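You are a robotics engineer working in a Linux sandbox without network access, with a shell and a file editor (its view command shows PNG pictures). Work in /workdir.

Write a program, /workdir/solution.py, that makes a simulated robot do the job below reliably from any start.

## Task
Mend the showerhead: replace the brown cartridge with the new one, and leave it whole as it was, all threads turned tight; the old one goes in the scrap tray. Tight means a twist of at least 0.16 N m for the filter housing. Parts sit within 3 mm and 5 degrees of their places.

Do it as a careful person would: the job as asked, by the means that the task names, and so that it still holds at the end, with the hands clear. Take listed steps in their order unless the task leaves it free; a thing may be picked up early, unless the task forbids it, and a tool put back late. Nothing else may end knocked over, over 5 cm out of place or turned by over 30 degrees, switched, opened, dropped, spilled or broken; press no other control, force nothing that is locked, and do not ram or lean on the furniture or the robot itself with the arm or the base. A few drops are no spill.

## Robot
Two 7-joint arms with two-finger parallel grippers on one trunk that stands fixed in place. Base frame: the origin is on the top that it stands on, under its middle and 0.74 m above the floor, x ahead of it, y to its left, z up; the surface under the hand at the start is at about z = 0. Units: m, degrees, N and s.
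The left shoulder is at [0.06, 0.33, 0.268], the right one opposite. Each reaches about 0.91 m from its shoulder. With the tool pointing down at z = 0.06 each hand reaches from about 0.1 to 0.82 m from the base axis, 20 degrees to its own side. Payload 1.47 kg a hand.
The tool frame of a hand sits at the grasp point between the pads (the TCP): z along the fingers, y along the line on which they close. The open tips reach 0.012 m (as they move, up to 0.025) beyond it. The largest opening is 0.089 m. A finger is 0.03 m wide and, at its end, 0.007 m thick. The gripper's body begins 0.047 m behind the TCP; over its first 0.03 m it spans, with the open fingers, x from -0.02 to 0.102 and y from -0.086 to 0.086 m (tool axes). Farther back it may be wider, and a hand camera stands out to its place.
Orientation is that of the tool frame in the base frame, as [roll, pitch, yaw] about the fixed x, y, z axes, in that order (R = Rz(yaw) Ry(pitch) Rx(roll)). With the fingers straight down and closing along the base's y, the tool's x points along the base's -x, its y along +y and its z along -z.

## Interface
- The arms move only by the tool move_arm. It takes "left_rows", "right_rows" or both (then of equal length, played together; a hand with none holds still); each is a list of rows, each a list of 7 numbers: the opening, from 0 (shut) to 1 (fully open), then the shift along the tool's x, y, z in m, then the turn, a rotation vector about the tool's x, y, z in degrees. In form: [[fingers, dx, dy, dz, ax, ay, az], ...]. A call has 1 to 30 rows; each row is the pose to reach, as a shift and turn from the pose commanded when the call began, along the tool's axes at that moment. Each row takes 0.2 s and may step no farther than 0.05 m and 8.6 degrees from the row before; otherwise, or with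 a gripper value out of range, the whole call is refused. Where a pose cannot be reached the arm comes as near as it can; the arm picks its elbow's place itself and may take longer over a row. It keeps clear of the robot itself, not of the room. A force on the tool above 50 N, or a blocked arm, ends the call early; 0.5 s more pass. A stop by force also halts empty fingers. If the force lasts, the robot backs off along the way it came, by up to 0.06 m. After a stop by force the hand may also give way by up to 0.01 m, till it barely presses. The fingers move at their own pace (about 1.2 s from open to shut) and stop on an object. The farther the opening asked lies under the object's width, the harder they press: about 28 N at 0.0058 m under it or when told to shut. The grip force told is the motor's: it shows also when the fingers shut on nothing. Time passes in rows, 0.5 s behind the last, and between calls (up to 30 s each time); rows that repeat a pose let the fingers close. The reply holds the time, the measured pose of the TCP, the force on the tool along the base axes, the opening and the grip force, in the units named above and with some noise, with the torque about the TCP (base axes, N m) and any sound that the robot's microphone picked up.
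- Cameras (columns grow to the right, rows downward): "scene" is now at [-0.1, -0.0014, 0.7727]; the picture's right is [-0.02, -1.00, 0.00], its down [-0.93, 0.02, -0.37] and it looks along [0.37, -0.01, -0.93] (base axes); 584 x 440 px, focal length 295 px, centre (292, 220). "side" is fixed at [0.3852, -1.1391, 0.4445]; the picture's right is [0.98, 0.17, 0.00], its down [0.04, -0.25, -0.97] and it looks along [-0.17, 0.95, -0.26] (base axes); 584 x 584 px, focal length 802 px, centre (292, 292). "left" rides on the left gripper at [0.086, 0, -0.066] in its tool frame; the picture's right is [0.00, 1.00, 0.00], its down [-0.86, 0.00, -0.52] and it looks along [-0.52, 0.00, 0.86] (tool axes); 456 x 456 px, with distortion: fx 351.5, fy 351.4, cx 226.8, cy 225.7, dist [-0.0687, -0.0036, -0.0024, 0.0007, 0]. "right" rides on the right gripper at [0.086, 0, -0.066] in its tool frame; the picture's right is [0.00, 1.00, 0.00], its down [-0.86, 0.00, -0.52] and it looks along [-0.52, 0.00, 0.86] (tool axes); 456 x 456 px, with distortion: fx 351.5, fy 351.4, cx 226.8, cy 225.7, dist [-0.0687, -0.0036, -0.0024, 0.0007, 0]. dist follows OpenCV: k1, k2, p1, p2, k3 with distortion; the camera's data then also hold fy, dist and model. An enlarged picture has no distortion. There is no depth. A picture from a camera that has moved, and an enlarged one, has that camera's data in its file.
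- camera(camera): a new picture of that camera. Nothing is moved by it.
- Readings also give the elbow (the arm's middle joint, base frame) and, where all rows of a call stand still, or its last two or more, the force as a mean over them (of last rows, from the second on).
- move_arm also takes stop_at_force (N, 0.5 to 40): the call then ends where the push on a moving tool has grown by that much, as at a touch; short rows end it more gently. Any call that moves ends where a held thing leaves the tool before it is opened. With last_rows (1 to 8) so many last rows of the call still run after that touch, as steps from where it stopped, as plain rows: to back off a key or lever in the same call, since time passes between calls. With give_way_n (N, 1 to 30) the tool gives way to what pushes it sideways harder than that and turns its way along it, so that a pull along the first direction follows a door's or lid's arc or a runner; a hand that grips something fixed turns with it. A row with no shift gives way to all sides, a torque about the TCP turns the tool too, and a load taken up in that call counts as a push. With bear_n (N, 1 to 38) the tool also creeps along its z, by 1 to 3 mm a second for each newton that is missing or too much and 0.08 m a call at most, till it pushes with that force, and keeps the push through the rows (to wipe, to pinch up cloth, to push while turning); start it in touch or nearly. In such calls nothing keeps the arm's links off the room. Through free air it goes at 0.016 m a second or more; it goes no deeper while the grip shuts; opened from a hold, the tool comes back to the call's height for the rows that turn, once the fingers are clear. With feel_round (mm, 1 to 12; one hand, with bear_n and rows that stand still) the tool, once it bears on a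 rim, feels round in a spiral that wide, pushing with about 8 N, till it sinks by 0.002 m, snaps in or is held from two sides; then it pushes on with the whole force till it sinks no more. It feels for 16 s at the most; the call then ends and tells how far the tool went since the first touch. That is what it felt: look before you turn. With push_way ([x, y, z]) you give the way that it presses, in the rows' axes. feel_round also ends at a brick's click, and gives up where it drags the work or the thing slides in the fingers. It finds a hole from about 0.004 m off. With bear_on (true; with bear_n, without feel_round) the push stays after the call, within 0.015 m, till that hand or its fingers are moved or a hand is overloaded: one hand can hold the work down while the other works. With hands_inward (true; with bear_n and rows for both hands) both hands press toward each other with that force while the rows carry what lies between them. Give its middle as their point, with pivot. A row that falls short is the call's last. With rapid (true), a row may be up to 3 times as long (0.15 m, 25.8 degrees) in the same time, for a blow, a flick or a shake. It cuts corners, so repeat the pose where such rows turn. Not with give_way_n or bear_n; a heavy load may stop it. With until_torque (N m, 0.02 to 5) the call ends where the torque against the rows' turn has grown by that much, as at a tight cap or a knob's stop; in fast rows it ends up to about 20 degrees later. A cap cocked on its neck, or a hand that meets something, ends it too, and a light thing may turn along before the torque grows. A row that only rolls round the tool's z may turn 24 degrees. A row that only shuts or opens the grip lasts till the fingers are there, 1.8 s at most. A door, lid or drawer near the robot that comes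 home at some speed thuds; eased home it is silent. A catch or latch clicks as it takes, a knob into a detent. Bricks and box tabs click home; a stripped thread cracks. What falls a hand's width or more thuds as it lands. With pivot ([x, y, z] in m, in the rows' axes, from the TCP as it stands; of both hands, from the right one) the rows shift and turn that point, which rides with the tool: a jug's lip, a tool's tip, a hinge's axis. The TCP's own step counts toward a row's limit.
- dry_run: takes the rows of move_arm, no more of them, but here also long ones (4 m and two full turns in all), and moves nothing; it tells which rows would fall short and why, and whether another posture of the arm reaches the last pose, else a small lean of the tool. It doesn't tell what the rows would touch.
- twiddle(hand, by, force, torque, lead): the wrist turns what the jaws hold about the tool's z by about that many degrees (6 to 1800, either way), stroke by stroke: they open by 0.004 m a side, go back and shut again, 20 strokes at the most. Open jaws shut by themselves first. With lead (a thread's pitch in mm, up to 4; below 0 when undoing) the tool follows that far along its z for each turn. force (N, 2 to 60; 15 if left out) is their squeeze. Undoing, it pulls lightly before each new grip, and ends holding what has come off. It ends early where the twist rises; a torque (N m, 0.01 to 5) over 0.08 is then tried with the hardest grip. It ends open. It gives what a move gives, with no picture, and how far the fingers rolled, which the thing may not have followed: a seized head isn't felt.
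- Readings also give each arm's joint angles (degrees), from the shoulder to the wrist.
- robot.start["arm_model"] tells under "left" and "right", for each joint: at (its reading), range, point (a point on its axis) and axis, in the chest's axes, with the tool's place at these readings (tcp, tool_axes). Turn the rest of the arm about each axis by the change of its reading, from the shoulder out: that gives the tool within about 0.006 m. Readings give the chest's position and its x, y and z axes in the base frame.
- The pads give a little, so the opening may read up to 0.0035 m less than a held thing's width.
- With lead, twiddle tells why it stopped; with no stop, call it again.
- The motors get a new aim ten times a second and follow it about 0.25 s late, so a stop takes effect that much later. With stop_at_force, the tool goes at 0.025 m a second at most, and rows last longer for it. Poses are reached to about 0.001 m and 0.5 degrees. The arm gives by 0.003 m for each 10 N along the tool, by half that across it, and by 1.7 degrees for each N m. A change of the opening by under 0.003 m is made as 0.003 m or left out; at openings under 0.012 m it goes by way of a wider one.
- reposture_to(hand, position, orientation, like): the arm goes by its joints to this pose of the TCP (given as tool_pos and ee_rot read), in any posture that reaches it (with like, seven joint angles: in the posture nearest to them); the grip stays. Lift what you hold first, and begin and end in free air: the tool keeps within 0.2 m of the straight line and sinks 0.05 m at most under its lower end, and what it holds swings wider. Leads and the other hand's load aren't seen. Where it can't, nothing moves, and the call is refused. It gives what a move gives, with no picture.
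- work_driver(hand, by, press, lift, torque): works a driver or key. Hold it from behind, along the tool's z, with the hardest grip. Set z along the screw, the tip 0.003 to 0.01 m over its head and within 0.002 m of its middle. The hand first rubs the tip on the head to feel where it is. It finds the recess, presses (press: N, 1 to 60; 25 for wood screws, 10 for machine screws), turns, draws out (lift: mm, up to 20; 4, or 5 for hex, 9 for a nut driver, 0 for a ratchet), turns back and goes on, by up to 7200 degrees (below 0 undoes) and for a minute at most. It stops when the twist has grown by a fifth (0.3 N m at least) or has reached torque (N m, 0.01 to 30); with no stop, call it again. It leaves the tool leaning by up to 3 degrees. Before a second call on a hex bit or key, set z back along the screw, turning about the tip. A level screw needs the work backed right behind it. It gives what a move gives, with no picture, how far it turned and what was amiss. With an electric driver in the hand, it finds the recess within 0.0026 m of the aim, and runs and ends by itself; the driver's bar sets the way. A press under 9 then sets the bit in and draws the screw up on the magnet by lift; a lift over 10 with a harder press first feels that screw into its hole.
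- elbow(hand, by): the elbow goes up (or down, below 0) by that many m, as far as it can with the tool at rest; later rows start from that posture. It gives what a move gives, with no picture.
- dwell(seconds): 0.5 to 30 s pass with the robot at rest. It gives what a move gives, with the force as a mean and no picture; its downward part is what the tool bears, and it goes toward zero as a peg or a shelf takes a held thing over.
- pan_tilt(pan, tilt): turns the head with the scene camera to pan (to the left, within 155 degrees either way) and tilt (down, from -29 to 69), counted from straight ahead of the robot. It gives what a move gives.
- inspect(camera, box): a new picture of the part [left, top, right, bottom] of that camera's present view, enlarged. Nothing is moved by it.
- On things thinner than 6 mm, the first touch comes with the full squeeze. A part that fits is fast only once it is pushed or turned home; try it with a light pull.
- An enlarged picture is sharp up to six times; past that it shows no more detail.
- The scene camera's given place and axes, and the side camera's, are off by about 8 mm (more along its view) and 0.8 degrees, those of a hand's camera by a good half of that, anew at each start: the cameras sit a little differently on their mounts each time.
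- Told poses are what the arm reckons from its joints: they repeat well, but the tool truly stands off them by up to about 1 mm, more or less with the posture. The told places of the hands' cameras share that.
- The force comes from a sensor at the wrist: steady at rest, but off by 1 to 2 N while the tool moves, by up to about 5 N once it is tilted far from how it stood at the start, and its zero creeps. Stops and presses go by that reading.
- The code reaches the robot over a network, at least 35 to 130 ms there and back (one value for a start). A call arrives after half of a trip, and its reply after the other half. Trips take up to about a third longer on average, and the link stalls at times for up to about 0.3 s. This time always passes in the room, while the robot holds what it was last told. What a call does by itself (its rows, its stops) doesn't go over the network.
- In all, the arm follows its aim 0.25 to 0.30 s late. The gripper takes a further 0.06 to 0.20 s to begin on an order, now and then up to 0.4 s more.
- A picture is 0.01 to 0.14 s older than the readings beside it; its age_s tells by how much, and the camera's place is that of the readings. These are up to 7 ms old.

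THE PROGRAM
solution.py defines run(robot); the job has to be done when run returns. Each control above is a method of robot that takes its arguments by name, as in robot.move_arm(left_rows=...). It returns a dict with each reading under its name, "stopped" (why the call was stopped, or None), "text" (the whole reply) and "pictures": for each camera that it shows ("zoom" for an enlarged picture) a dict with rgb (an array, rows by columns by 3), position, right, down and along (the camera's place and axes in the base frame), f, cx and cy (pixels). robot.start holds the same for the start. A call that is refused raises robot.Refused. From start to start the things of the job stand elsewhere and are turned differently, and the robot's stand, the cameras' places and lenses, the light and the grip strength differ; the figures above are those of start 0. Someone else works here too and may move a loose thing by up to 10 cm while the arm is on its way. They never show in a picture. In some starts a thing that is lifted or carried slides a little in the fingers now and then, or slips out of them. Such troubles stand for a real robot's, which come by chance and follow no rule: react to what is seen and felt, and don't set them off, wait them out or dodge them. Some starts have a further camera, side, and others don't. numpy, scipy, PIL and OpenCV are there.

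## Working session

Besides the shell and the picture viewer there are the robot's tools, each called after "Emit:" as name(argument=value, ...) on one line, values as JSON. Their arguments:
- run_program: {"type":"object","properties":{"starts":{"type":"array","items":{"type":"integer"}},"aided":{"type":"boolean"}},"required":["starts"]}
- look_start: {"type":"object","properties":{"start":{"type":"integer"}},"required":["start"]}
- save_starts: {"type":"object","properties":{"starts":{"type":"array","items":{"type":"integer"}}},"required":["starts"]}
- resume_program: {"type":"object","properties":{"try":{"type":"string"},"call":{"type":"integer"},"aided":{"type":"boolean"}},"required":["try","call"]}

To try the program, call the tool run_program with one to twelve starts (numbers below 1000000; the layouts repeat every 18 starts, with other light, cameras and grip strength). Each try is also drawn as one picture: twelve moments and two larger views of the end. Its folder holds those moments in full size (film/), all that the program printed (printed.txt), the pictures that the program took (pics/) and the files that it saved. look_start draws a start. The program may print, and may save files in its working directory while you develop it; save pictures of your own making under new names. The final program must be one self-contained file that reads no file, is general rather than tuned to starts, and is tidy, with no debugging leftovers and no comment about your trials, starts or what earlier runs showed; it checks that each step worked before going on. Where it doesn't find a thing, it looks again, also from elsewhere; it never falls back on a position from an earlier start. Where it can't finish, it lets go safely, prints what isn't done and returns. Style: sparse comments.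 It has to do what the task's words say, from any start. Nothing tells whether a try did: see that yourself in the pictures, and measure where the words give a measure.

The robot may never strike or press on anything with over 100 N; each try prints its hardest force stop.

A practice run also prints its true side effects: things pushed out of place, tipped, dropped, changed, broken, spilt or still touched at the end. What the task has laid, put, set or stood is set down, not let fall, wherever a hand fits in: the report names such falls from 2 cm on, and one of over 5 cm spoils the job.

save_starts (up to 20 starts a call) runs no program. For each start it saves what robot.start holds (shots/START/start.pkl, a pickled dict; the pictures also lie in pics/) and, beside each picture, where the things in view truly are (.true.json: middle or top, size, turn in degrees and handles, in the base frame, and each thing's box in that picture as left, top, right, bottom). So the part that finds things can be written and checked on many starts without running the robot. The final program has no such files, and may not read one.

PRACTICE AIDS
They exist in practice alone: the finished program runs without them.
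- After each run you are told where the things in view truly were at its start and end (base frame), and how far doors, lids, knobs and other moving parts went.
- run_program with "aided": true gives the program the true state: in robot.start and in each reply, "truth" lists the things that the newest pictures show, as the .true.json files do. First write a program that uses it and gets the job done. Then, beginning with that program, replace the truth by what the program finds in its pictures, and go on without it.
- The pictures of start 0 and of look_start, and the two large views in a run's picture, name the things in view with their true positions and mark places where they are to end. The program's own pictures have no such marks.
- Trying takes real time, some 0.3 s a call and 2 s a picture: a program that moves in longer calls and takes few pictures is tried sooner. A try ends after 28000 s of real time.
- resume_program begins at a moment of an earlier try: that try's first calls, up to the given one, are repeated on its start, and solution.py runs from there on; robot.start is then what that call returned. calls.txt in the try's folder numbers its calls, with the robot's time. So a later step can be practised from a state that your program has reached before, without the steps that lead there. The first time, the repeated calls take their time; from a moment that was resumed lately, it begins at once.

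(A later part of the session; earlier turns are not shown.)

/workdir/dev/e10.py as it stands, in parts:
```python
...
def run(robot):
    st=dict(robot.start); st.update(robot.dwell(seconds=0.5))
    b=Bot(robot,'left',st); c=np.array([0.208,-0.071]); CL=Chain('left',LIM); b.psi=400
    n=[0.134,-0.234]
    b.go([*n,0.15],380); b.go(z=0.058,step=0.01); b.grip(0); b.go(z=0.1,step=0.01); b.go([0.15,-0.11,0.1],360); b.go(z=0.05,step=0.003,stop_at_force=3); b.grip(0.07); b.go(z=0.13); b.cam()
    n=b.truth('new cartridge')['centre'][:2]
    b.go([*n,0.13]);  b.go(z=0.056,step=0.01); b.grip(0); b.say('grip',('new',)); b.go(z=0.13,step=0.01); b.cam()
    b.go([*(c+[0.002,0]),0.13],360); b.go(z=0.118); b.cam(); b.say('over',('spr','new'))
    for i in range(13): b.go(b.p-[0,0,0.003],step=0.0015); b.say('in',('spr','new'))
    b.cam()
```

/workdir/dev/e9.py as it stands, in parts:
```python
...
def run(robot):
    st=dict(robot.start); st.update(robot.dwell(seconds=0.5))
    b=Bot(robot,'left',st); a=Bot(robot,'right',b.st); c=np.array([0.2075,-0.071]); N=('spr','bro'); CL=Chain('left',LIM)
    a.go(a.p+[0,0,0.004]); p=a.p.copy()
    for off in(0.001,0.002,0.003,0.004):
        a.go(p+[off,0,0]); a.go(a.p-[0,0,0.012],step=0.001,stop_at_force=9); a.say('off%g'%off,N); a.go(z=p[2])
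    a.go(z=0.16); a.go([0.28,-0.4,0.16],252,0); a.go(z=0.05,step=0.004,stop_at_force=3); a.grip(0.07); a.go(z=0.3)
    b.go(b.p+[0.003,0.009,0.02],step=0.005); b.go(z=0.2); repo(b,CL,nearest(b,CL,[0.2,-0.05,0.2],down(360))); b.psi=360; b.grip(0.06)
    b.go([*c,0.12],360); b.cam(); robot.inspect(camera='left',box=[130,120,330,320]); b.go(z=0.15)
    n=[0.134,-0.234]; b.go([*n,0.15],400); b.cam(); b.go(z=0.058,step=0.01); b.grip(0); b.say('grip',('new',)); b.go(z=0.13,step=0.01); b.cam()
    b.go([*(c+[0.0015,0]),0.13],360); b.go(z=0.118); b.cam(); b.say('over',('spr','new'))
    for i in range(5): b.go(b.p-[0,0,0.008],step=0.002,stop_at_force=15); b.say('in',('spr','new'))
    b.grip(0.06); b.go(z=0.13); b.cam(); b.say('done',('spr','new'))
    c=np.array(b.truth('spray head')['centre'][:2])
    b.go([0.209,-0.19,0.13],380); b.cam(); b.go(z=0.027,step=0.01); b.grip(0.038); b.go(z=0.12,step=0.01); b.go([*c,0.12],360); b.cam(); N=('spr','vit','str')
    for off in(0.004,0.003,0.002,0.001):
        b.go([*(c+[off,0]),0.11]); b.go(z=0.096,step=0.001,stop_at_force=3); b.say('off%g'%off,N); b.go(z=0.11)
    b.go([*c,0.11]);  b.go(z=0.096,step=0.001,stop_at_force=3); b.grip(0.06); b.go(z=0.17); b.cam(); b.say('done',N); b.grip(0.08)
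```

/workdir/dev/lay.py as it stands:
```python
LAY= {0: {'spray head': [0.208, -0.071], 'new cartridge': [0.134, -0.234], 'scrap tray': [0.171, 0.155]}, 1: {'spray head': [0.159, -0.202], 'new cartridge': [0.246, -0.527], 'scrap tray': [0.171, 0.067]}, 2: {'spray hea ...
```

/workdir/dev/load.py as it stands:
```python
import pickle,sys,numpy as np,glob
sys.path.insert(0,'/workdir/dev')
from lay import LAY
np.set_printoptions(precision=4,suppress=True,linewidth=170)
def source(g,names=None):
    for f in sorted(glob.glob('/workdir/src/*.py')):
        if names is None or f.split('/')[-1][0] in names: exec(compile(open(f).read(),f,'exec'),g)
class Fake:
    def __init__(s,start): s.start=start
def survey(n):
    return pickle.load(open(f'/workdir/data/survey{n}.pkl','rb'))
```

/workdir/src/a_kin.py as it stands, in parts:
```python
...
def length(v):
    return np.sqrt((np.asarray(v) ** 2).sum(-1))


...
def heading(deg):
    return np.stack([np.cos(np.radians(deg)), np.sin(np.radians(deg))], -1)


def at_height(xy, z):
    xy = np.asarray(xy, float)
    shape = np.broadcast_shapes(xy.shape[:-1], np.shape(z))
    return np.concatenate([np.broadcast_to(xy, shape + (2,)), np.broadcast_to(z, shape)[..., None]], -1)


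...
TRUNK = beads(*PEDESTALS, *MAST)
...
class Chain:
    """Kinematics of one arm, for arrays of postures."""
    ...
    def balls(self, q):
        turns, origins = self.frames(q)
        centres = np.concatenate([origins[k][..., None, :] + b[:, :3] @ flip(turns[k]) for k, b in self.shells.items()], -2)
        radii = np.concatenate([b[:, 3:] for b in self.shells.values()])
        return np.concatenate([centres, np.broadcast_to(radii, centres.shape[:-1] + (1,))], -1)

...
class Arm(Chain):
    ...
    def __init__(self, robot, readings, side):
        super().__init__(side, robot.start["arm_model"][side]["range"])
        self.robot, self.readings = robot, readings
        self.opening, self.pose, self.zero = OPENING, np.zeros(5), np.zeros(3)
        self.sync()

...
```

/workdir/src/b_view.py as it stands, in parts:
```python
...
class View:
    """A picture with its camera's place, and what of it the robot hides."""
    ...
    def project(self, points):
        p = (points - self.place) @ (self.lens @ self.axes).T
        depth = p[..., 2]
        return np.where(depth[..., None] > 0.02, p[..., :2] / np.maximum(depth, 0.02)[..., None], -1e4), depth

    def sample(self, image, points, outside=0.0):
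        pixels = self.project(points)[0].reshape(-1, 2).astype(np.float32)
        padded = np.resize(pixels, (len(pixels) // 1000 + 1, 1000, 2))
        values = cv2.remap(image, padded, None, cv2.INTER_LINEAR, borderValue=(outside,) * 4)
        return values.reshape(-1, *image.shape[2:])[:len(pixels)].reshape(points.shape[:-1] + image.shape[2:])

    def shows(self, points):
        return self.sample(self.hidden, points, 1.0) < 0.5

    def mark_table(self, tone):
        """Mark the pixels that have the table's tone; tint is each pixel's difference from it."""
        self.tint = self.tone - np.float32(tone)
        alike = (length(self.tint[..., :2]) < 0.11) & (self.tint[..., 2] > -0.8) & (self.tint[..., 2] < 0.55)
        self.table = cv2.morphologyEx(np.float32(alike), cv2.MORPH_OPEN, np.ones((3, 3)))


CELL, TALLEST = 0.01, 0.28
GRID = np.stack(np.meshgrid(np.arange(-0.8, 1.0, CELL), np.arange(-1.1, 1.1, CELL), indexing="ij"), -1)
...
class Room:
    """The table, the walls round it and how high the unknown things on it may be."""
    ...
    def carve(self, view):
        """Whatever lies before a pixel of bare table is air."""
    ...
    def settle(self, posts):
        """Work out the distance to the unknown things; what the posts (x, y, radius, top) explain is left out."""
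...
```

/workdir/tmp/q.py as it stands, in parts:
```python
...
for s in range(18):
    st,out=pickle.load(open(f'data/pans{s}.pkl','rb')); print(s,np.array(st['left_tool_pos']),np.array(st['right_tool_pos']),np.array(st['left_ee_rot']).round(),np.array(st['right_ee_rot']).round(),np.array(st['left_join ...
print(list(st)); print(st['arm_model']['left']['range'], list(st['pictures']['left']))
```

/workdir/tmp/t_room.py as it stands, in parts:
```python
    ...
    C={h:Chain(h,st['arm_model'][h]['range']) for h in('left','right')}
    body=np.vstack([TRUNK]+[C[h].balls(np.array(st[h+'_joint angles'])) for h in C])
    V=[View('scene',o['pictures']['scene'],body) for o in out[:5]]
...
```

View /workdir/tmp/t.png

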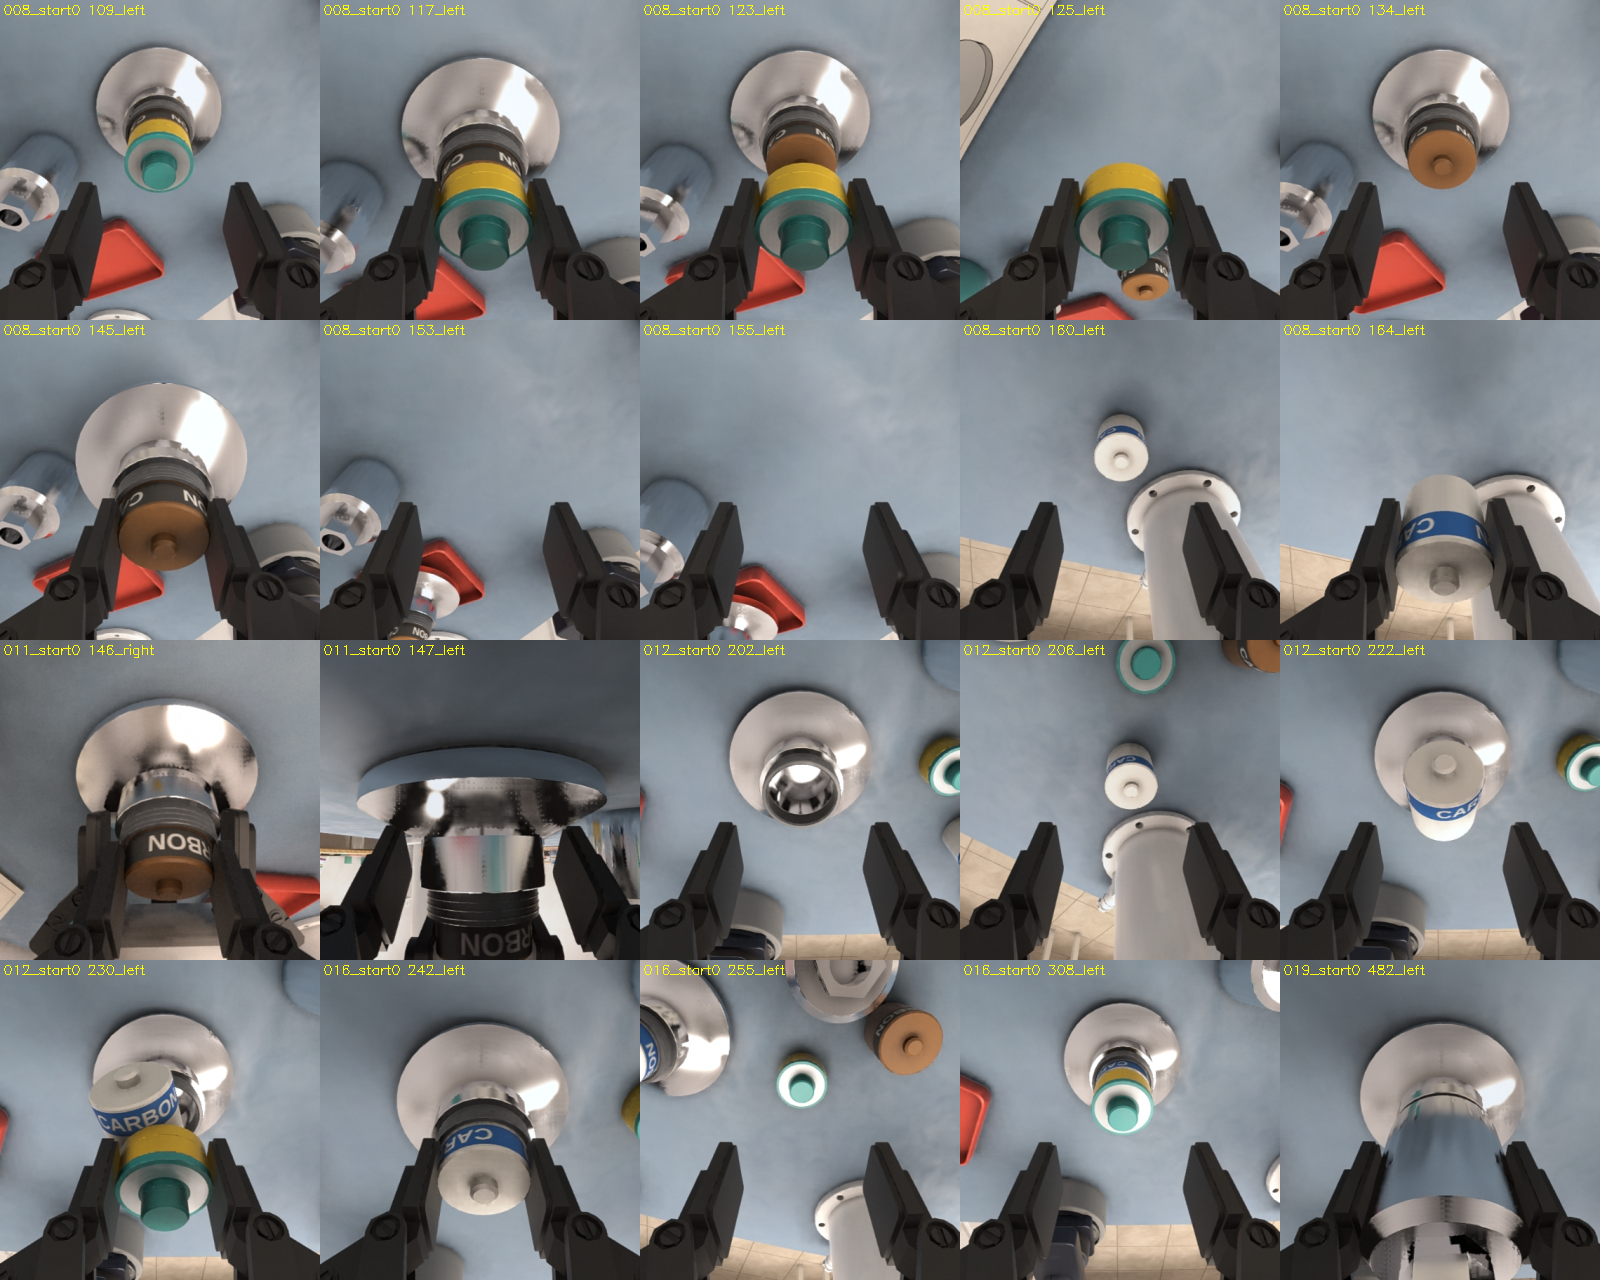

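```bash
cd /workdir && cat > src/c_parts.py <<'E'


# ---------------------------------------------------------------- the parts

def patch(centre, reach, step):
    steps = np.arange(-round(reach / step), round(reach / step) + 1) * step
    return np.stack(np.meshgrid(steps, steps, indexing="ij"), -1) + centre


class Part:
    """An upright round part. Its paint weighs a pixel's tint so that the part stands out from the table."""

    def __init__(self, name, radius, rims, height, paint, hold=0.0):
        self.name, self.radius, self.rims, self.height = name, radius, np.array(rims), height
        self.paint, self.hold = np.float32(paint), hold
        self.place, self.foot = None, 0.0

    def posts(self):
        return [] if self.place is None else [(*self.place, self.radius, self.foot + self.height)]

    def contrast(self, view, places, width, count, foot):
        """For each place, the step in paint across the outline at points round it, and which points show."""
        out = heading(np.arange(count) * 360 / count)
        facing = (places - view.place[:2]) @ out.T < 0
        z = foot + np.where(facing, self.rims[0], self.rims[-1])
        inner, outer = (at_height(places[..., None, :] + out * (self.radius + d), z) for d in (-width, width))
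        paint = view.tint @ self.paint
        within, without = view.sample(paint, inner), view.sample(paint, outer)
        return within - without, without, view.shows(inner) & view.shows(outer)

    def match(self, view, places, foot=0.0):
        """How well the part would fit at each place, from 0 to 1, and the share of it that would show."""
        step, without, shown = self.contrast(view, places, 0.005, 24, foot)
        fits = np.clip(step * 3, 0, 1) * np.clip(1.6 - 3 * without, 0, 1) * shown
        return fits.sum(-1) / np.maximum(shown.sum(-1), 12), shown.mean(-1)

    def measure(self, view, place, foot=0.0):
        """The exact place near a rough one."""
        pixel = length(at_height(place, foot) - view.place) / view.lens[0, 0]
        for reach, step, width in ((0.007, 0.001, 2.5 * pixel), (0.0018, 0.0002, pixel)):
            places = patch(place, reach, step)
            edge, _, shown = self.contrast(view, places, width, 72, foot)
            score = (np.sqrt(np.clip(edge, 0, 0.6)) * shown.all((0, 1))).sum(-1)
            place = places[np.unravel_index(score.argmax(), score.shape)]
        return place
E
cat > tmp/t2.py <<'E'
import sys,time; sys.path.insert(0,'dev')
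from load import *
source(globals(),'abc')
def views(n):
    st,log=survey(n); arms=[Chain(s,st['arm_model'][s]['range']) for s in('left','right')]
    V=[]
    for c,p,rd in log:
        v=View(c,p,np.vstack([TRUNK]+[a.balls(np.array(rd[a.side+'_joint angles'])) for a in arms])); v.rd=rd; V.append(v)
    P=at_height(GRID[(abs(GRID[...,0]-0.1)<0.12)&(abs(GRID[...,1])<0.3)],0)
    tone=np.median(np.concatenate([v.sample(v.tone,P)[v.shows(P)] for v in V[:5]]),0)
    for v in V: v.mark_table(tone)
    room=Room(V[:5])
    for v in V[5:-1]:
        P=at_height(GRID[room.space>0.03],0); v.mark_table(np.median(v.sample(v.tone,P)[v.shows(P)],0)); room.carve(v); room.settle([])
        dark=ndimage.label(v.rgb.max(-1)<0.62*np.median(v.rgb.max(-1)))[0]
        v.dark=np.isin(dark,[d for d in(dark[-30,12],dark[-30,-12]) if d])
        v.hidden=np.maximum(v.hidden,cv2.dilate(np.float32(v.dark),np.ones((5,5))))
    return V[:-1],room,st
if __name__=='__main__':
  parts=[Part('spray head',0.055,[0.01],0.131,[-2,0,1]),Part('new cartridge',0.021,[0,0.048],0.054,[-2,0,1])]
  for n in range(18):
    V,room,st=views(n); out='%2d'%n
    for part in parts:
        t0=time.time()
        cells=patch([0.1,0],1.0,0.004); idx=np.round((cells-GRID[0,0])/CELL).astype(int).clip(0,np.array(GRID.shape[:2])-1)
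        ok=(room.top&(room.bound>0))[idx[...,0],idx[...,1]]
        total=np.zeros(ok.shape); per=[]
        for v in V:
            fit,sh=np.zeros((2,)+ok.shape); fit[ok],sh[ok]=part.match(v,cells[ok]); per.append(fit)
            total+=(ndimage.maximum_filter(fit,7)-0.5)*(sh>0.7)*(0.3 if v.name=='scene' else 1)
        total=ndimage.uniform_filter(total,3)
        i=np.unravel_index(total.argmax(),total.shape); tr=np.array(LAY[n][part.name]); far=length(cells-tr)>0.04
        out+=' | %s err %2.0f tot %.2f next %.2f %s'%(part.name[:3],1000*length(cells[i]-tr),total[~far].max(),total[far].max(),''.join(str(int(9.99*p[~far].max())) for p in per))
    print(out,'%.1f'%(time.time()-t0))
E
python tmp/t2.py
```

```text
 0 | spr err  3 tot 1.46 next 0.01 800880868900 | new err  6 tot 1.79 next 0.40 909999309909 0.7
 1 | spr err  2 tot 1.16 next 0.09 804687897766 | new err  4 tot 1.80 next 0.46 000009009489 0.9
 2 | spr err  5 tot 1.43 next 0.03 880883988607 | new err  6 tot 2.33 next 0.83 900990999900 0.9
 3 | spr err 14 tot 1.13 next 0.02 409881809699 | new err  8 tot 1.80 next 0.47 005049609809 1.0
 4 | spr err 11 tot 2.05 next 0.03 870479927078 | new err  2 tot 2.22 next 0.72 990990998088 0.9
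 5 | spr err  9 tot 1.40 next 0.01 980697079670 | new err  6 tot 2.89 next 0.49 900999099990 0.7
 6 | spr err  3 tot 1.69 next 0.01 800887499807 | new err  5 tot 1.47 next 0.28 007679089800 0.8
 7 | spr err  8 tot 1.29 next 0.08 770570968475 | new err  8 tot 1.74 next 0.88 970790909090 0.7
 8 | spr err  8 tot 2.02 next 0.03 890788078788 | new err  8 tot 2.69 next 0.54 900999099990 0.8
 9 | spr err  2 tot 1.41 next 0.02 700889098008 | new err  6 tot 1.55 next 0.57 970899909050 0.6
10 | spr err  3 tot 1.60 next 0.02 780988947077 | new err  4 tot 1.82 next 0.44 500690997090 0.8
11 | spr err  3 tot 1.71 next 0.04 700880788090 | new err  5 tot 2.48 next 0.32 909999090990 0.7
12 | spr err 11 tot 1.38 next 0.02 890788190890 | new err  6 tot 2.35 next 0.35 900999990990 0.8
13 | spr err  2 tot 0.83 next 0.01 807878507690 | new err  9 tot 1.28 next 0.58 000039008090 1.0
14 | spr err  8 tot 2.20 next 0.01 780779907088 | new err  4 tot 2.83 next 0.47 900990999099 1.0
15 | spr err  9 tot 1.29 next 0.03 780883987770 | new err  2 tot 2.32 next 0.98 907990999900 0.9
16 | spr err 199 tot 0.00 next 0.06 400575334042 | new err  5 tot 2.09 next 0.39 900990995088 0.8
17 | spr err  8 tot 1.30 next 0.02 783780997604 | new err  6 tot 2.11 next 0.53 900890999900 0.9
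```

```bash
cd /workdir && cat > tmp/t3.py <<'E'
import sys; sys.path.insert(0,'tmp')
from t2 import *
rows=[[],[],[]]
for n,idx in((16,[0,3,5,6,7,8,10,11]),(13,[5,8,9]),(3,[9])):
    V,room,st=views(n)
    for i in idx:
        v=V[i]; P=at_height(patch(np.array(LAY[n]['spray head']),0.09,0.0014),0.01)
        rows[0].append(v.sample(v.rgb,P)[...,::-1]); 
        rows[1].append(np.dstack([128+100*v.sample(v.tint@np.float32([-2,0,1]),P)]*3))
        rows[2].append(np.dstack([255*v.sample(v.table,P)]*3))
cv2.imwrite('tmp/t.png',np.vstack([np.hstack(r) for r in rows]).clip(0,255).astype(np.uint8))
E
python tmp/t3.py
```

```text
(no output)
```

View /workdir/tmp/t.png

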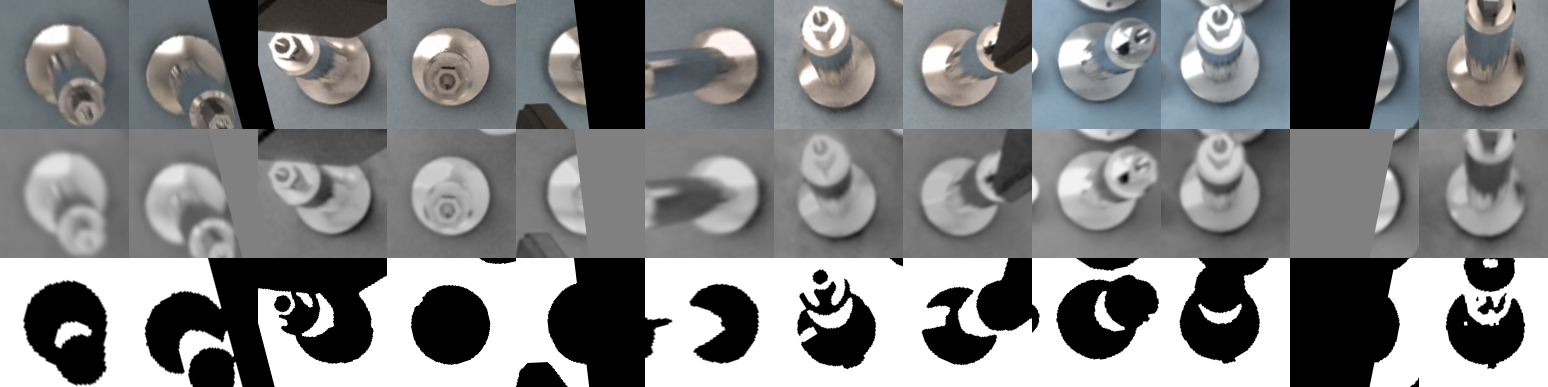

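```bash
cd /workdir && cat > tmp/t4.py <<'E'
import sys; sys.path.insert(0,'tmp')
from t2 import *
from scipy.optimize import least_squares
parts=[Part('spray head',0.055,[0.01],0.131,[-2,0,1]),Part('new cartridge',0.021,[0,0.048],0.054,[-2,0,1])]
cams=[]
for n in range(18):
    V,room,st=views(n)
    for s in('left','right'):
        W=[v for v in V if v.name==s]
        if len(W)<2: continue
        m=np.mean([v.dark for v in W],0)>0.7
        sdt=np.float32(ndimage.distance_transform_edt(~m)-ndimage.distance_transform_edt(m)); sdt-=0.5*np.sign(sdt); sdt=cv2.GaussianBlur(sdt,(0,0),1.0)
        obs=[]
        for v in W:
            R=Rotation.from_euler('xyz',v.rd[s+'_ee_rot'],degrees=True).as_matrix(); p=np.array(v.rd[s+'_tool_pos'])
            eye=R.T@(v.place-p); ax=v.axes@R
            for part in parts:
                tr=np.array(LAY[n][part.name]); P=patch(tr,0.016,0.002); fit,sh=part.match(v,P); fit=ndimage.uniform_filter(fit,3); i=np.unravel_index(fit.argmax(),fit.shape)
                if fit[i]>0.75 and sh[i]>0.99:
                    xy=part.measure(v,P[i]); z=0.01 if part.radius>0.03 else 0.03
                    obs.append((R.T@(at_height(tr,z)-p),v.project(at_height(xy,z))[0]))
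        cams.append(dict(n=n,s=s,sdt=sdt,eye=eye,ax=ax,K=v.lens,obs=obs))
pickle.dump(cams,open('tmp/cams.pkl','wb'))
print(np.array([c['eye'] for c in cams]).mean(0),np.array([c['eye'] for c in cams]).std(0),np.array([c['ax'] for c in cams]).mean(0),np.array([c['ax'] for c in cams]).std(0).max(),[len(c['obs']) for c in cams])
E
python tmp/t4.py
cat > tmp/t5.py <<'E'
import sys; sys.path.insert(0,'dev')
from load import *
source(globals(),'a')
from scipy.optimize import least_squares
cams=pickle.load(open('tmp/cams.pkl','rb'))
def model(m):
    w,zt,w2,z2,yi,yo,sl,sl2=m/1000; y=0.0445
    E=[((w*0.7,y,zt),(-w*0.7,y,zt),8),((-w,y,zt-0.004),(-w-sl2,y,zt-0.028),10),((w2,y+0.0025,z2),(w2,y+0.0055,z2),4),((w2,y+yo,z2-0.002),(w2,y+yo+sl,z2-0.014),6)]
    P=np.vstack([np.linspace(a,b,k) for a,b,k in E]); return np.vstack([P,P*[1,-1,1]])
def proj(c,x,P):
    ax=c['ax']@Rotation.from_rotvec(x[3:]*np.radians(0.45)).as_matrix(); p=(P-c['eye']-x[:3]*0.0045)@(c['K']@ax).T; return p[:,:2]/p[:,2:]
def fing(c,x,P):
    uv=proj(c,x,P); return ndimage.map_coordinates(c['sdt'],uv.T[::-1],order=1,mode='nearest')
def far(c,x):
    if not c['obs']: return np.zeros(0)
    return (proj(c,x,np.array([o[0] for o in c['obs']]))-np.array([o[1] for o in c['obs']])).ravel()
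if __name__=='__main__':
    m0=np.array([14,12,15,12,2,7,0.5,0.]); X=[]
    for c in cams: X.append(least_squares(lambda x:np.r_[fing(c,x,model(m0))/2,x],np.zeros(6),loss='soft_l1').x)
    def res(z):
        P=model(z[:8]); return np.concatenate([np.r_[fing(c,x,P)/0.7,far(c,x)/0.8,x] for c,x in zip(cams,z[8:].reshape(-1,6))]+[(z[:8]-m0)/5])
    r=least_squares(res,np.r_[m0,np.ravel(X)],loss='soft_l1',f_scale=2,max_nfev=25)
    m=r.x[:8]; X=r.x[8:].reshape(-1,6); print(m,'\nmean',X.mean(0),'std',X.std(0)); P=model(m)
    F=np.array([fing(c,x,P) for c,x in zip(cams,X)]); print(F.mean(0).round(1),F.std(0).mean(), 'far',np.concatenate([far(c,x) for c,x in zip(cams,X)]).std())
    X2=np.array([least_squares(lambda x:np.r_[fing(c,x,P)/0.7,x],np.zeros(6),loss='soft_l1',f_scale=2).x for c in cams])
    print('fingers only, far px',np.concatenate([far(c,x) for c,x in zip(cams,X2)]).std(),'none',np.concatenate([far(c,x*0) for c,x in zip(cams,X2)]).std())
    for z in(0.0,0.06,0.12,0.18):
        Q=np.array([[0,0,z]]); d=np.array([proj(c,a,Q)-proj(c,b,Q) for c,a,b in zip(cams,X,X2)])[:,0]*np.hypot(z+0.066,0.086)/351*1000; print(z,d.mean(0),d.std(0),abs(d).max(0))
E
time python tmp/t5.py
```

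```text
[ 0.0866 -0.0001 -0.0663] [0.0004 0.0004 0.0004] [[-0.0002  1.      0.0004]
 [-0.8558  0.     -0.5173]
 [-0.5173 -0.0004  0.8558]] 0.0016364059403017495 [1, 5, 1, 7, 5, 1, 5, 6, 1, 6, 1, 5, 5, 0, 4, 4, 1, 6, 1, 3, 3, 4, 2, 0, 5, 7, 1, 6, 1, 5, 1, 4, 0]
[13.9411 11.8973 14.8539 12.46    2.      7.9269  0.0505 -0.006 ] 
mean [-0.086  -0.0459  0.1597  0.0273  0.1977 -0.0752] std [0.8788 0.6024 1.0423 0.6921 0.5883 0.5831]
[ 0.   0.  -0.   0.   0.1  0.1  0.2  0.2  0.1  0.1  0.1  0.1  0.   0.1  0.1 -0.2 -0.8 -2.   0.2  0.2  0.2  0.2 -0.1 -0.1 -0.1 -0.  -0.1 -0.5 -0.  -0.2  0.   0.1  0.1
  0.1  0.2  0.2  0.1  0.1  0.1  0.1  0.1  0.1  0.1 -0.2 -0.8 -2.1  0.   0.   0.   0.   0.  -0.  -0.1 -0.3 -0.8 -1.6] 0.81608516 far 1.0048417848170204
fingers only, far px 1.6039257038336816 none 3.021284662415212
0.0 [-0.0138  0.2315] [0.1406 1.2663] [0.5025 7.3859]
0.06 [-0.0523 -0.0648] [0.13   0.4012] [0.508  1.7337]
0.12 [-0.0918 -0.2818] [0.3124 0.5433] [1.1896 1.37  ]
0.18 [-0.133  -0.4832] [0.5158 0.8948] [1.897  2.2058]
real	0m10.918s
user	0m15.823s
sys	0m0.097s
```

```bash
cd /workdir && sed -i 's/(-w-sl2,y,zt-0.028),10)/(-w,y,zt-0.019),10)/; s/(w2,y+yo+sl,z2-0.014),6)/(w2,y+yo,z2-0.010),6)/' tmp/t5.py && python tmp/t5.py
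```

```text
[14.3247 11.8574 15.5507 11.1986  2.      7.1142  0.5    -0.    ] 
mean [-0.1993 -0.0592  0.1449  0.0169  0.0739  0.0067] std [0.8738 0.6362 1.0364 0.6023 0.6582 0.5476]
[-0.1 -0.1 -0.2 -0.1 -0.   0.   0.1  0.1  0.   0.   0.   0.1  0.   0.  -0.   0.   0.   0.   0.   0.   0.   0.  -0.   0.  -0.  -0.  -0.  -0.1 -0.  -0.1 -0.1  0.   0.
  0.   0.1  0.1  0.  -0.  -0.  -0.   0.  -0.  -0.  -0.1 -0.  -0.   0.1  0.1  0.   0.1  0.1  0.   0.  -0.  -0.3 -0.5] 0.36016655 far 0.7314394480174979
fingers only, far px 1.792245423062334 none 3.021284662415212
0.0 [0.0891 0.1397] [0.5151 0.7968] [2.9507 4.6457]
0.06 [ 0.0832 -0.0479] [0.4294 0.3047] [2.4392 0.9218]
0.12 [ 0.0836 -0.1636] [0.4567 0.7556] [2.1581 2.1313]
0.18 [ 0.0848 -0.2612] [0.5536 1.204 ] [1.9037 3.3029]
```

```bash
cd /workdir && cat > tmp/t6.py <<'E'
import sys; sys.path.insert(0,'tmp')
from t5 import *
P=model(np.array([14.3,11.9,15.3,11.5,2,7.3,0,0]))
for c in cams:
    x=np.zeros(6)
    a=least_squares(lambda x:np.r_[fing(c,x,P)/0.7,x],x,loss='soft_l1',f_scale=2)
    for sc in(8,0.7):
        b=least_squares(lambda x:np.r_[fing(c,x,P)/sc,x],x,loss='soft_l1',f_scale=2); x=b.x
    if b.cost>4 or a.cost>b.cost+0.5: print(c['n'],c['s'],round(a.cost,1),round(b.cost,1),b.x.round(1),abs(fing(c,x,P)).mean().round(2),far(c,x).round(1))
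E
python tmp/t6.py
```

```text
0 left 5.8 4.9 [-1.6 -0.5  0.   0.   0.2 -0.1] 0.2 [2.2 2.8]
1 left 33.7 34.8 [-0.3 -0.4 -0.5  0.   0.1 -0.2] 0.5 [1.2 1.3]
1 right 4.3 4.3 [-0.5 -0.2  0.3 -0.   0.1 -0.5] 0.22 [1.7 3.1 1.2 2.8 0.5 3.8 1.9 3.3 1.4 2.6 1.2 3.2 1.4 2.6]
2 right 10.3 10.6 [ 0.2 -0.2  0.3  0.1 -0.2 -0.4] 0.36 [0.1 1.4]
4 left 6.3 6.2 [-1.5 -0.6  0.2  0.1 -0.   0.2] 0.23 [ 1.   0.5 -0.1  1.8  0.7  1.5  0.5  0.2  1.   1.6  0.4  1. ]
4 right 468.1 3.9 [ 0.2  0.1 -1.6  0.3 -0.2 -0.4] 0.18 [0.6 2. ]
6 left 5.1 54.4 [-0.1  0.7  0.3  0.1  0.1 -0. ] 0.92 [4.  0.7]
6 right 5.0 5.6 [-1.6 -0.2  0.2 -0.1  0.1  0.1] 0.22 [-2.1 -1.3 -2.3 -1.2 -2.7 -1.3 -2.  -0.3 -2.6 -0.8]
7 left 2.6 2.1 [ 0.8  0.3 -0.   0.3 -0.1  0.1] 0.14 [ 1.1  2.8 -0.1  2.2  0.6  3.1  1.   2.1  0.9  2.2]
7 right 9.3 9.3 [ 1.1  0.6 -0.7  0.  -0.3  0.1] 0.33 []
8 left 8.4 6.6 [-1.4 -0.2  0.1 -0.8 -0.1  0.7] 0.25 [ 0.4 -0.1  1.  -0.3  1.7  0.4  0.1  1.7]
9 left 5.5 6.1 [-1.2 -0.8 -0.   0.3 -0.1 -0.6] 0.24 [1.8 3.2 1.6 2.8 2.1 3.2 2.2 3.7]
9 right 4.5 47.2 [-1.  -0.2  0.4 -0.3  0.1  0.4] 0.82 [-2.2 -0.2]
10 left 22.9 23.4 [-0.4  0.7  2.2  1.4 -0.1 -0.1] 0.37 [-1.1  2.8 -1.2  1.5 -1.8  2.8 -0.9  1.7 -1.   2.9 -1.6  2.4]
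12 left 5.0 4.9 [ 0.2 -1.6 -0.4 -0.1  0.1 -0.3] 0.22 [-1.  -1.9  0.1 -2.3 -0.8 -1.7 -0.8 -2.7]
12 right 11.4 9.0 [-0.1  0.7  1.  -0.2 -0.4  0.2] 0.3 [-2.4 -1.4 -3.2 -0.9]
13 left 78.7 73.1 [-0.9  1.4  1.6  0.9  0.2 -0.1] 0.78 []
14 right 5.5 5.6 [ 0.4  0.1 -1.5 -1.4  0.   0.7] 0.18 [ 3.1 -2.6]
15 left 6.7 7.5 [ 0.1 -0.4 -0.1  0.  -0.1 -0.1] 0.3 [ 1.5 -0.3  1.3 -0.6  0.4 -0.4  2.4 -2.3  2.6 -0.9  1.6 -1.4]
15 right 7.7 1917.5 [-0.4  0.2  0.4 -0.4 -0.4  0. ] 13.26 [-0.5 -0.2]
16 left 5.0 5.0 [ 1.4 -0.1 -2.  -0.8 -0.1  1.1] 0.14 [-2.1  3.2 -1.6  2.5 -2.8  3.6 -2.6  2.5 -2.1  3.4]
16 right 7.4 6.8 [-0.9  0.   1.6 -0.1  0.1 -0.2] 0.24 [-2.7 -1.3]
```

```bash
cd /workdir && sed -i "s/order=1,mode='nearest')/order=1,mode='nearest',output=float)/" tmp/t5.py && python tmp/t5.py && python tmp/t6.py | cut -c1-100
```

```text
[14.8436 11.4442 15.079  10.7261  2.      7.0823  0.5     0.    ] 
mean [-0.3356 -0.0559  0.026   0.0303 -0.0992 -0.0211] std [0.8584 0.625  1.0471 0.7823 0.7306 0.6666]
[-0.  -0.1 -0.1 -0.1 -0.  -0.   0.1  0.1  0.   0.   0.   0.1  0.   0.  -0.  -0.  -0.   0.   0.   0.1  0.1  0.1 -0.   0.  -0.  -0.  -0.  -0.1 -0.  -0.1 -0.1 -0.  -0.
 -0.   0.1  0.1  0.  -0.  -0.   0.   0.   0.  -0.  -0.1  0.  -0.   0.   0.  -0.   0.   0.1  0.  -0.  -0.1 -0.3 -0.6] 0.32865784449566204 far 0.4274627227177279
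fingers only, far px 1.2609347948434513 none 3.021284662415212
0.0 [-0.0053 -0.0005] [0.0641 0.0067] [0.1322 0.0168]
0.06 [ 0.0009 -0.0258] [0.0502 0.2024] [0.1281 0.4481]
0.12 [ 0.007  -0.0567] [0.1611 0.4446] [0.3924 0.9684]
0.18 [ 0.0133 -0.0911] [0.2768 0.7141] [0.6714 1.5388]
0 left 4.3 4.3 [-1.6 -0.7  0.   0.5  0.3  0.4] 0.17 [0.9 2.3]
1 left 33.2 33.2 [-0.3 -0.5 -0.5  0.1  0.3  0.2] 0.45 [0.3 0.9]
2 right 8.1 8.1 [ 0.2 -0.2  0.3  0.3 -0.7 -0.7] 0.31 [0.1 2.2]
4 left 6.1 6.1 [-1.6 -0.7  0.1  0.2 -0.4  0.3] 0.22 [ 0.7  1.2 -0.5  2.6  0.3  2.2  0.1  1.   0.7  2
6 left 5.1 5.1 [-0.   0.7  0.3  1.7  0.3 -0.7] 0.19 [ 1.1 -0.1]
6 right 4.6 4.6 [-1.7  0.   0.1 -0.7 -0.7 -0.5] 0.18 [ 0.1  0.8 -0.6  0.4 -0.9  0.4 -0.3  1.5 -0.7  
7 right 8.8 8.8 [ 1.   0.7 -0.9 -0.2 -1.1 -0.1] 0.31 []
8 left 5.5 5.5 [-1.3 -0.3  0.2 -0.7  0.4  1. ] 0.22 [ 0.1 -1.3  0.5 -1.4  1.1 -0.7 -0.2  0.7]
9 left 5.4 5.4 [-1.1 -1.   0.1  0.7  0.6 -0.2] 0.21 [0.7 1.6 0.5 1.4 0.9 1.7 0.9 2. ]
9 right 4.5 4.5 [-1.  -0.1  0.4 -1.7  0.1  1. ] 0.17 [0.6 0.8]
10 left 22.2 22.2 [-0.4  0.7  2.2  1.5 -0.5 -0.3] 0.32 [-1.3  3.7 -1.   2.2 -1.6  3.8 -0.6  3.  -0.9
12 left 4.8 4.8 [ 0.1 -1.7 -0.4  0.1 -0.2 -0. ] 0.21 [-1.7 -1.2 -0.4 -1.7 -1.6 -0.8 -1.5 -1.9]
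12 right 7.6 7.6 [-0.2  0.9  0.8 -0.9 -1.3 -0.4] 0.25 [-0.6  0.4 -1.1  0.8]
13 left 69.7 69.7 [-1.1  1.2  1.4  1.5 -1.5  0.3] 0.71 []
14 right 4.9 4.9 [ 0.4 -0.1 -1.6 -0.9 -0.4  1.3] 0.16 [ 1.2 -1.7]
15 left 5.6 5.6 [ 0.1 -0.7 -0.1  1.   0.2  0.7] 0.23 [-0.7 -1.  -1.3 -1.2 -2.6 -1.  -0.8 -2.8 -0.2 -
15 right 6.8 6.8 [-1.7  0.1  2.7  0.1 -0.4 -0. ] 0.17 [0.2 0.6]
16 left 4.9 4.9 [ 1.4 -0.1 -2.  -0.9  0.   1. ] 0.14 [-1.7  2.8 -1.1  2.1 -2.3  3.2 -2.1  2.2 -1.6  
16 right 5.2 5.2 [-0.9  0.3  1.6 -0.9 -0.3 -1.1] 0.16 [-0.3 -0.4]
```

```bash
cd /workdir && for f in 3 4 7 14 15; do echo "--- e$f"; cut -c1-260 dev/e$f.py; done; grep -v '^$' runs/020_start0/printed.txt | cut -c1-170 | tail -22
```

```text
--- e3
def run(robot):
    b=Bot(robot)
    c=np.array(b.truth('spray head')['centre'][:2])
    s=min(LAY,key=lambda k:np.linalg.norm(np.array(LAY[k]['spray head'])-c)); why={}
    for name,z in(('spray head',0.064),('new cartridge',0.035),('scrap tray',0.045)):
        c=LAY[s][name]
        for h in('left','right'):
            sh=np.array([0.06,0.33 if h=='left' else -0.33]); d=np.array(c)-sh
            if np.linalg.norm(d)>0.8: continue
            p0,R0=b.pose(h); psi0=b.psi(h); d0=p0[:2]-sh
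            a0=math.degrees(math.atan2(d0[1],d0[0])); a1=math.degrees(math.atan2(d[1],d[0]))
            rel0=(psi0-a0+180)%360-180; out=''
            for rel in range(-150,151,30):
                turn=(a1+rel)-(a0+rel0); rows=[]
                for f in(0.25,0.5,0.75,1):
                    a=math.radians(a0+(a1-a0)*f); r=np.linalg.norm(d0)+(np.linalg.norm(d)-np.linalg.norm(d0))*f
                    p=np.array([sh[0]+r*math.cos(a),sh[1]+r*math.sin(a),p0[2]+(0.22-p0[2])*f])
                    rows.append([1,*(R0.T@(p-p0)),0,0,-turn*f])
                rows.append([0.6,*(R0.T@(np.array([*c,z])-p0)),0,0,-turn])
                t=robot.dry_run(**{h+'_rows':[list(map(float,x)) for x in rows]})['text']
                if 'short' not in t: out+='O'
                else:
                    out+='.' if 'row 5' not in t else ('x' if 'no clear posture' in t else 'p'); why[t[:400]]=1
            print(s,name[:5],h[0],'r=%.2f a=%.0f'%(np.linalg.norm(d),a1),out)
    for t in list(why)[::7]: print('#',t)
--- e4
def run(robot):
    b=Bot(robot); N=('spr','fil')
    c=np.array(b.truth('spray head')['centre'][:2])
    b.go([*c,0.33],240); b.go(z=0.16); b.grip(0.075); b.go(z=0.098,step=0.01); b.grip(0); b.say('grip',N)
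    p0=b.p.copy()
    for i in range(4): b.press(20,1); b.say('press',N)
    for i in range(4): b.go(psi=b.psi+5); b.say('turn',N)
    b.press(0,3); b.say('rel',N); b.grip(0.07); b.go([*c,0.098],240)
    tot=20
    for i in range(9):
        b.grip(0)
        n=1 if i<7 else 6
        for k in range(n):
            b.go(b.p+[0,0,0.001/n],b.psi+120/n); tot+=120/n; b.say('un %d'%tot,N)
        b.grip(0.07); b.go(psi=240,astep=8)
    b.grip(0)
    for k in range(8):
        b.go(b.p+[0,0,0.000125],b.psi+15); tot+=15; b.say('un %d'%tot,N)
    for k in range(5):
        b.go(b.p+[0,0,0.001]); b.say('pull',N)
--- e7
LIM=[[-175.0, 175.0], [-116.0, 118.0], [-175.0, 175.0], [-3.0, 181.0], [-175.0, 175.0], [-95.0, 178.0], [-175.0, 175.0]]
def run(robot):
    b=Bot(robot); b.psi=360; b.R=down(360); a=Bot(robot,'right',b.st); CL,CR=Chain('left',LIM),Chain('right',LIM)
    def setdown(z,N):
        b.go(z=z+0.006,step=0.02); b.go(z=z-0.004,step=0.002,stop_at_force=2); b.say('set',N)
    c=np.array([0.2075,-0.071])
    b.go(z=0.185,step=0.01)
    H=[0.29,-0.18]; V=[0.21,-0.19]
    b.go([*V,0.185],300); b.go([*H,0.185],220); setdown(0.055,('fil',)); b.grip(0.08); b.go(z=0.17); b.grip(0.06)
    q0=q_of(b); W=[(b.p+(np.array([*c,0.15])-b.p)*f,b.psi+(300-b.psi)*f) for f in np.linspace(0,1,20)]
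    for p,s in W: q0=CL.follow(q0,p,down(s))
    b.go([*c,0.15],300); print('pred',q0.round(1),q_of(b))
    b.go(z=0.0985,step=0.01); b.grip(0.038)
    b.go(z=0.125,step=0.01); b.go([*V,0.125],290); setdown(0.0265,('vit','str')); b.grip(0.06); b.go(z=0.2)
    b.grip(0.07); u=np.array([math.cos(math.radians(72)),math.sin(math.radians(72))])
    b.go([0.27,0.02,0.22],360)
    pB=np.array([*(c+0.014*u),0.037])
    repo(b,CL,nearest(b,CL,pB+[*(0.03*u),0.13],down(72,45)))
    b.go(pB+[*(0.03*u),0.03],72,45); b.go(pB+[0,0,0.008],step=0.01); b.go(pB-[0,0,0.008],step=0.002,stop_at_force=3); b.say('fork',('spr',)); print(q_of(b)); b.cam()
    a.grip(0.06); a.go([0.3,-0.2,0.3],180)
    repo(a,CR,nearest(a,CR,[*(c-0.03*u),0.2],down(252,15)))
    for rel,tilt in((180,0),(180,8),(180,15),(180,22),(200,0),(200,15),(220,0),(220,15),(160,15)):
        d=np.array([math.cos(math.radians(72+rel)),math.sin(math.radians(72+rel))])
        print(rel,tilt,a.dry([*(c+0.008*d*tilt/20),0.084],72+rel,tilt)[:150])
--- e14
def run(robot):
    st=dict(robot.start); st.update(robot.dwell(seconds=0.5))
    b=Bot(robot,'left',st); c=np.array([0.209,-0.0715]); b.psi=360; b.R=down(360); N=('spr','fil')
    b.go(b.p+[0,0,0.008]); b.grip(0.072); b.go(b.p+[0,0,0.008]); b.sync(); b.psi=360; b.R=down(360); b.go([*c,0.1]); b.go(psi=400,astep=20)
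    z=0.0895
    for s in range(7):
        b.go([*c,z+0.002]); b.grip(0); b.go(z=z-0.003); b.press(15,2); b.say('p',N); z=b.pose()[0][2]
        r=b.go(b.p-[0,0,0.001],b.psi-120,astep=8,until_torque=0.12); b.say('s%d'%s,N)
        if r['stopped']: break
        z-=0.001
        b.go(z=z); b.grip(0.072); b.go([*c,z+0.003]); b.go(psi=400,astep=20)
    for k in range(8):
        b.press(18,1); b.go(psi=b.psi-4); b.say('t',N)
        if abs(b.st['left_ft_torque'][2])>0.36: break
    b.go(b.p+[0,0,0.003]); b.grip(0.072); b.go(z=0.16); b.say('end',N)
    b.cam(); b.zoom('side',[*c,0.07],0.08)
--- e15
def run(robot):
    st=dict(robot.start); rng=np.random.default_rng(int(st['left_tool_pos'][0]*1e4)); B={h:Body(h,LIM) for h in('left','right')}; bots={h:Bot(robot,h,st) for h in B}; data=[]
    for h in B: bots[h].grip(0.07)
    for it in range(70):
        h,o=(('left','right'),('right','left'))[it//12%2]; b=bots[h]; C=B[h]; qo=q_of(bots[o])
        for k in range(200):
            tg=np.array([(0.06,0.33),(0.06,-0.33),(0,0),C.shoulder[:2]][rng.integers(4)]); a=np.radians(rng.uniform(-70,70)); u=np.array([np.cos(a),np.sin(a)])
            tilt=rng.choice([0,0,0,15,45]); z=rng.choice([0.17,0.17,0.25]) if abs(tg[1])<0.1 else rng.choice([0.06,0.1,0.17]); psi=rng.uniform(0,360)
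            p=np.array([*(tg+0.27*u),z])
            if z<0.16 and abs(p[1])<0.22: continue
            q=C.solve(p,down(psi,tilt),6); q=q[(C.slack(q)>15)&(abs(q[:,6])<150)]
            if not len(q): continue
            q=q[(C.frames(q)[1][3][:,2]>0.35)&(C.balls(q)[...,1].min(-1)>-0.55)&(C.balls(q)[...,0].min(-1)>-0.2)]
            if not len(q): continue
            q=q[rng.integers(len(q))]
            if min(v[0].min() for v in pairs(C,q,B[o],qo).values())>0.06: break
        try:
            b.go(z=0.32); repo(b,C,C.follow(q,p+[0,0,0.32-z],down(psi,tilt),8)); b.go(z=z)
        except robot.Refused as e: print('ref',str(e)[:100]); b.sync(); continue
        q0=q_of(b); p0=b.p.copy(); log=[]
        for k in range(6):
            r=b.go(b.p-[*(0.04*u),0],step=0.02); log.append((q_of(b),b.pose()[0]))
            if r['stopped'] or 'short' in r['text']: break
        txt=[l for l in r['text'].split('\n') if 'short' in l or 'stopped' in l]
        data.append(dict(h=h,q0=q0,log=log,qo=qo,txt=txt,u=u,p0=p0,R=down(psi,tilt)))
        b.go(p0)
        if it%12==11: b.go(z=0.36)
    pickle.dump(data,open('data.pkl','wb'))
p l [0.2092, -0.0716, 0.0919] 400 F [-1.9, 4.5, 14.5] Tz 0.04 g 0.057 27   spr [0.209, -0.072, 0.028] y32 t0 | fil [0.209, -0.072, 0.093] y-113 t0
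s0 l [0.2093, -0.0717, 0.0907] 280 F [-0.8, 1.9, 12.5] Tz 0.04 g 0.057 27   spr [0.209, -0.072, 0.028] y32 t0 | fil [0.209, -0.072, 0.092] y127 t0
p l [0.2089, -0.0709, 0.0931] 400 F [-3.2, 4.3, 12.5] Tz 0.0 g 0.0579 28   spr [0.208, -0.071, 0.028] y32 t0 | fil [0.208, -0.071, 0.092] y127 t0
s1 l [0.2088, -0.0706, 0.0918] 280 F [-1.6, 5.2, 14.0] Tz 0.03 g 0.0579 27   spr [0.208, -0.071, 0.028] y31 t0 | fil [0.208, -0.071, 0.091] y7 t0
p l [0.2087, -0.0708, 0.0936] 400 F [-3.8, 4.5, 12.7] Tz -0.02 g 0.0576 28   spr [0.208, -0.071, 0.028] y32 t0 | fil [0.208, -0.071, 0.091] y7 t0
s2 l [0.2089, -0.0705, 0.0924] 280 F [-2.1, 5.7, 13.9] Tz 0.03 g 0.0576 27   spr [0.209, -0.071, 0.028] y32 t0 | fil [0.209, -0.071, 0.09] y-113 t0
p l [0.2091, -0.0711, 0.0944] 400 F [-1.9, 5.5, 14.7] Tz -0.01 g 0.057 27   spr [0.209, -0.071, 0.028] y32 t0 | fil [0.209, -0.071, 0.09] y-112 t0
s3 l [0.2093, -0.0711, 0.0929] 280 F [-1.6, 5.5, 13.2] Tz 0.04 g 0.057 27   spr [0.209, -0.071, 0.028] y32 t0 | fil [0.209, -0.071, 0.089] y127 t0
p l [0.2091, -0.071, 0.095] 400 F [-2.0, 4.7, 13.1] Tz 0.01 g 0.0579 27   spr [0.208, -0.071, 0.028] y31 t0 | fil [0.208, -0.071, 0.089] y127 t0
s4 l [0.2087, -0.0714, 0.094] 316 F [-2.4, 1.3, 0.4] Tz 0.0 g 0.0579 27 stopped in row 12 (left hand): the torque grew by the amount asked; th  spr [0.208, -0.071, 0.028]
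t l [0.2093, -0.0717, 0.0937] 312 F [-3.4, 2.5, 8.2] Tz 0.24 g 0.0579 27   spr [0.209, -0.072, 0.028] y37 t0 | fil [0.209, -0.072, 0.088] y40 t0
t l [0.2094, -0.072, 0.0936] 308 F [-2.8, 5.0, 13.0] Tz 0.29 g 0.0579 28   spr [0.209, -0.072, 0.028] y36 t0 | fil [0.209, -0.072, 0.088] y36 t0
t l [0.2095, -0.072, 0.0934] 304 F [-1.3, 4.3, 14.7] Tz 0.27 g 0.0579 27   spr [0.209, -0.072, 0.028] y36 t0 | fil [0.209, -0.072, 0.088] y33 t0
t l [0.2094, -0.0725, 0.0925] 300 F [-1.4, 1.9, 13.7] Tz 0.18 g 0.0579 28   spr [0.209, -0.072, 0.028] y36 t0 | fil [0.209, -0.072, 0.088] y30 t0
t l [0.2099, -0.0729, 0.0911] 296 F [-1.1, 1.0, 12.7] Tz 0.33 g 0.0579 27   spr [0.209, -0.072, 0.028] y36 t0 | fil [0.209, -0.072, 0.088] y30 t0
t l [0.2096, -0.0727, 0.0896] 292 F [-1.3, 0.3, 13.4] Tz 0.22 g 0.0576 27   spr [0.209, -0.072, 0.028] y36 t0 | fil [0.209, -0.072, 0.088] y30 t0
t l [0.2093, -0.0726, 0.0879] 288 F [-0.5, 1.5, 10.8] Tz 0.12 g 0.057 25   spr [0.209, -0.072, 0.028] y36 t0 | fil [0.209, -0.072, 0.088] y30 t0
t l [0.2093, -0.0726, 0.0871] 284 F [-1.4, -1.1, 12.2] Tz 0.47 g 0.057 24   spr [0.209, -0.072, 0.028] y35 t0 | fil [0.209, -0.072, 0.088] y28 t0
end l [0.2071, -0.0687, 0.1594] 284 F [-0.9, 0.5, 0.0] Tz 0.0 g 0.072 0   spr [0.208, -0.072, 0.028] y34 t0 | fil [0.208, -0.072, 0.088] y28 t0
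```

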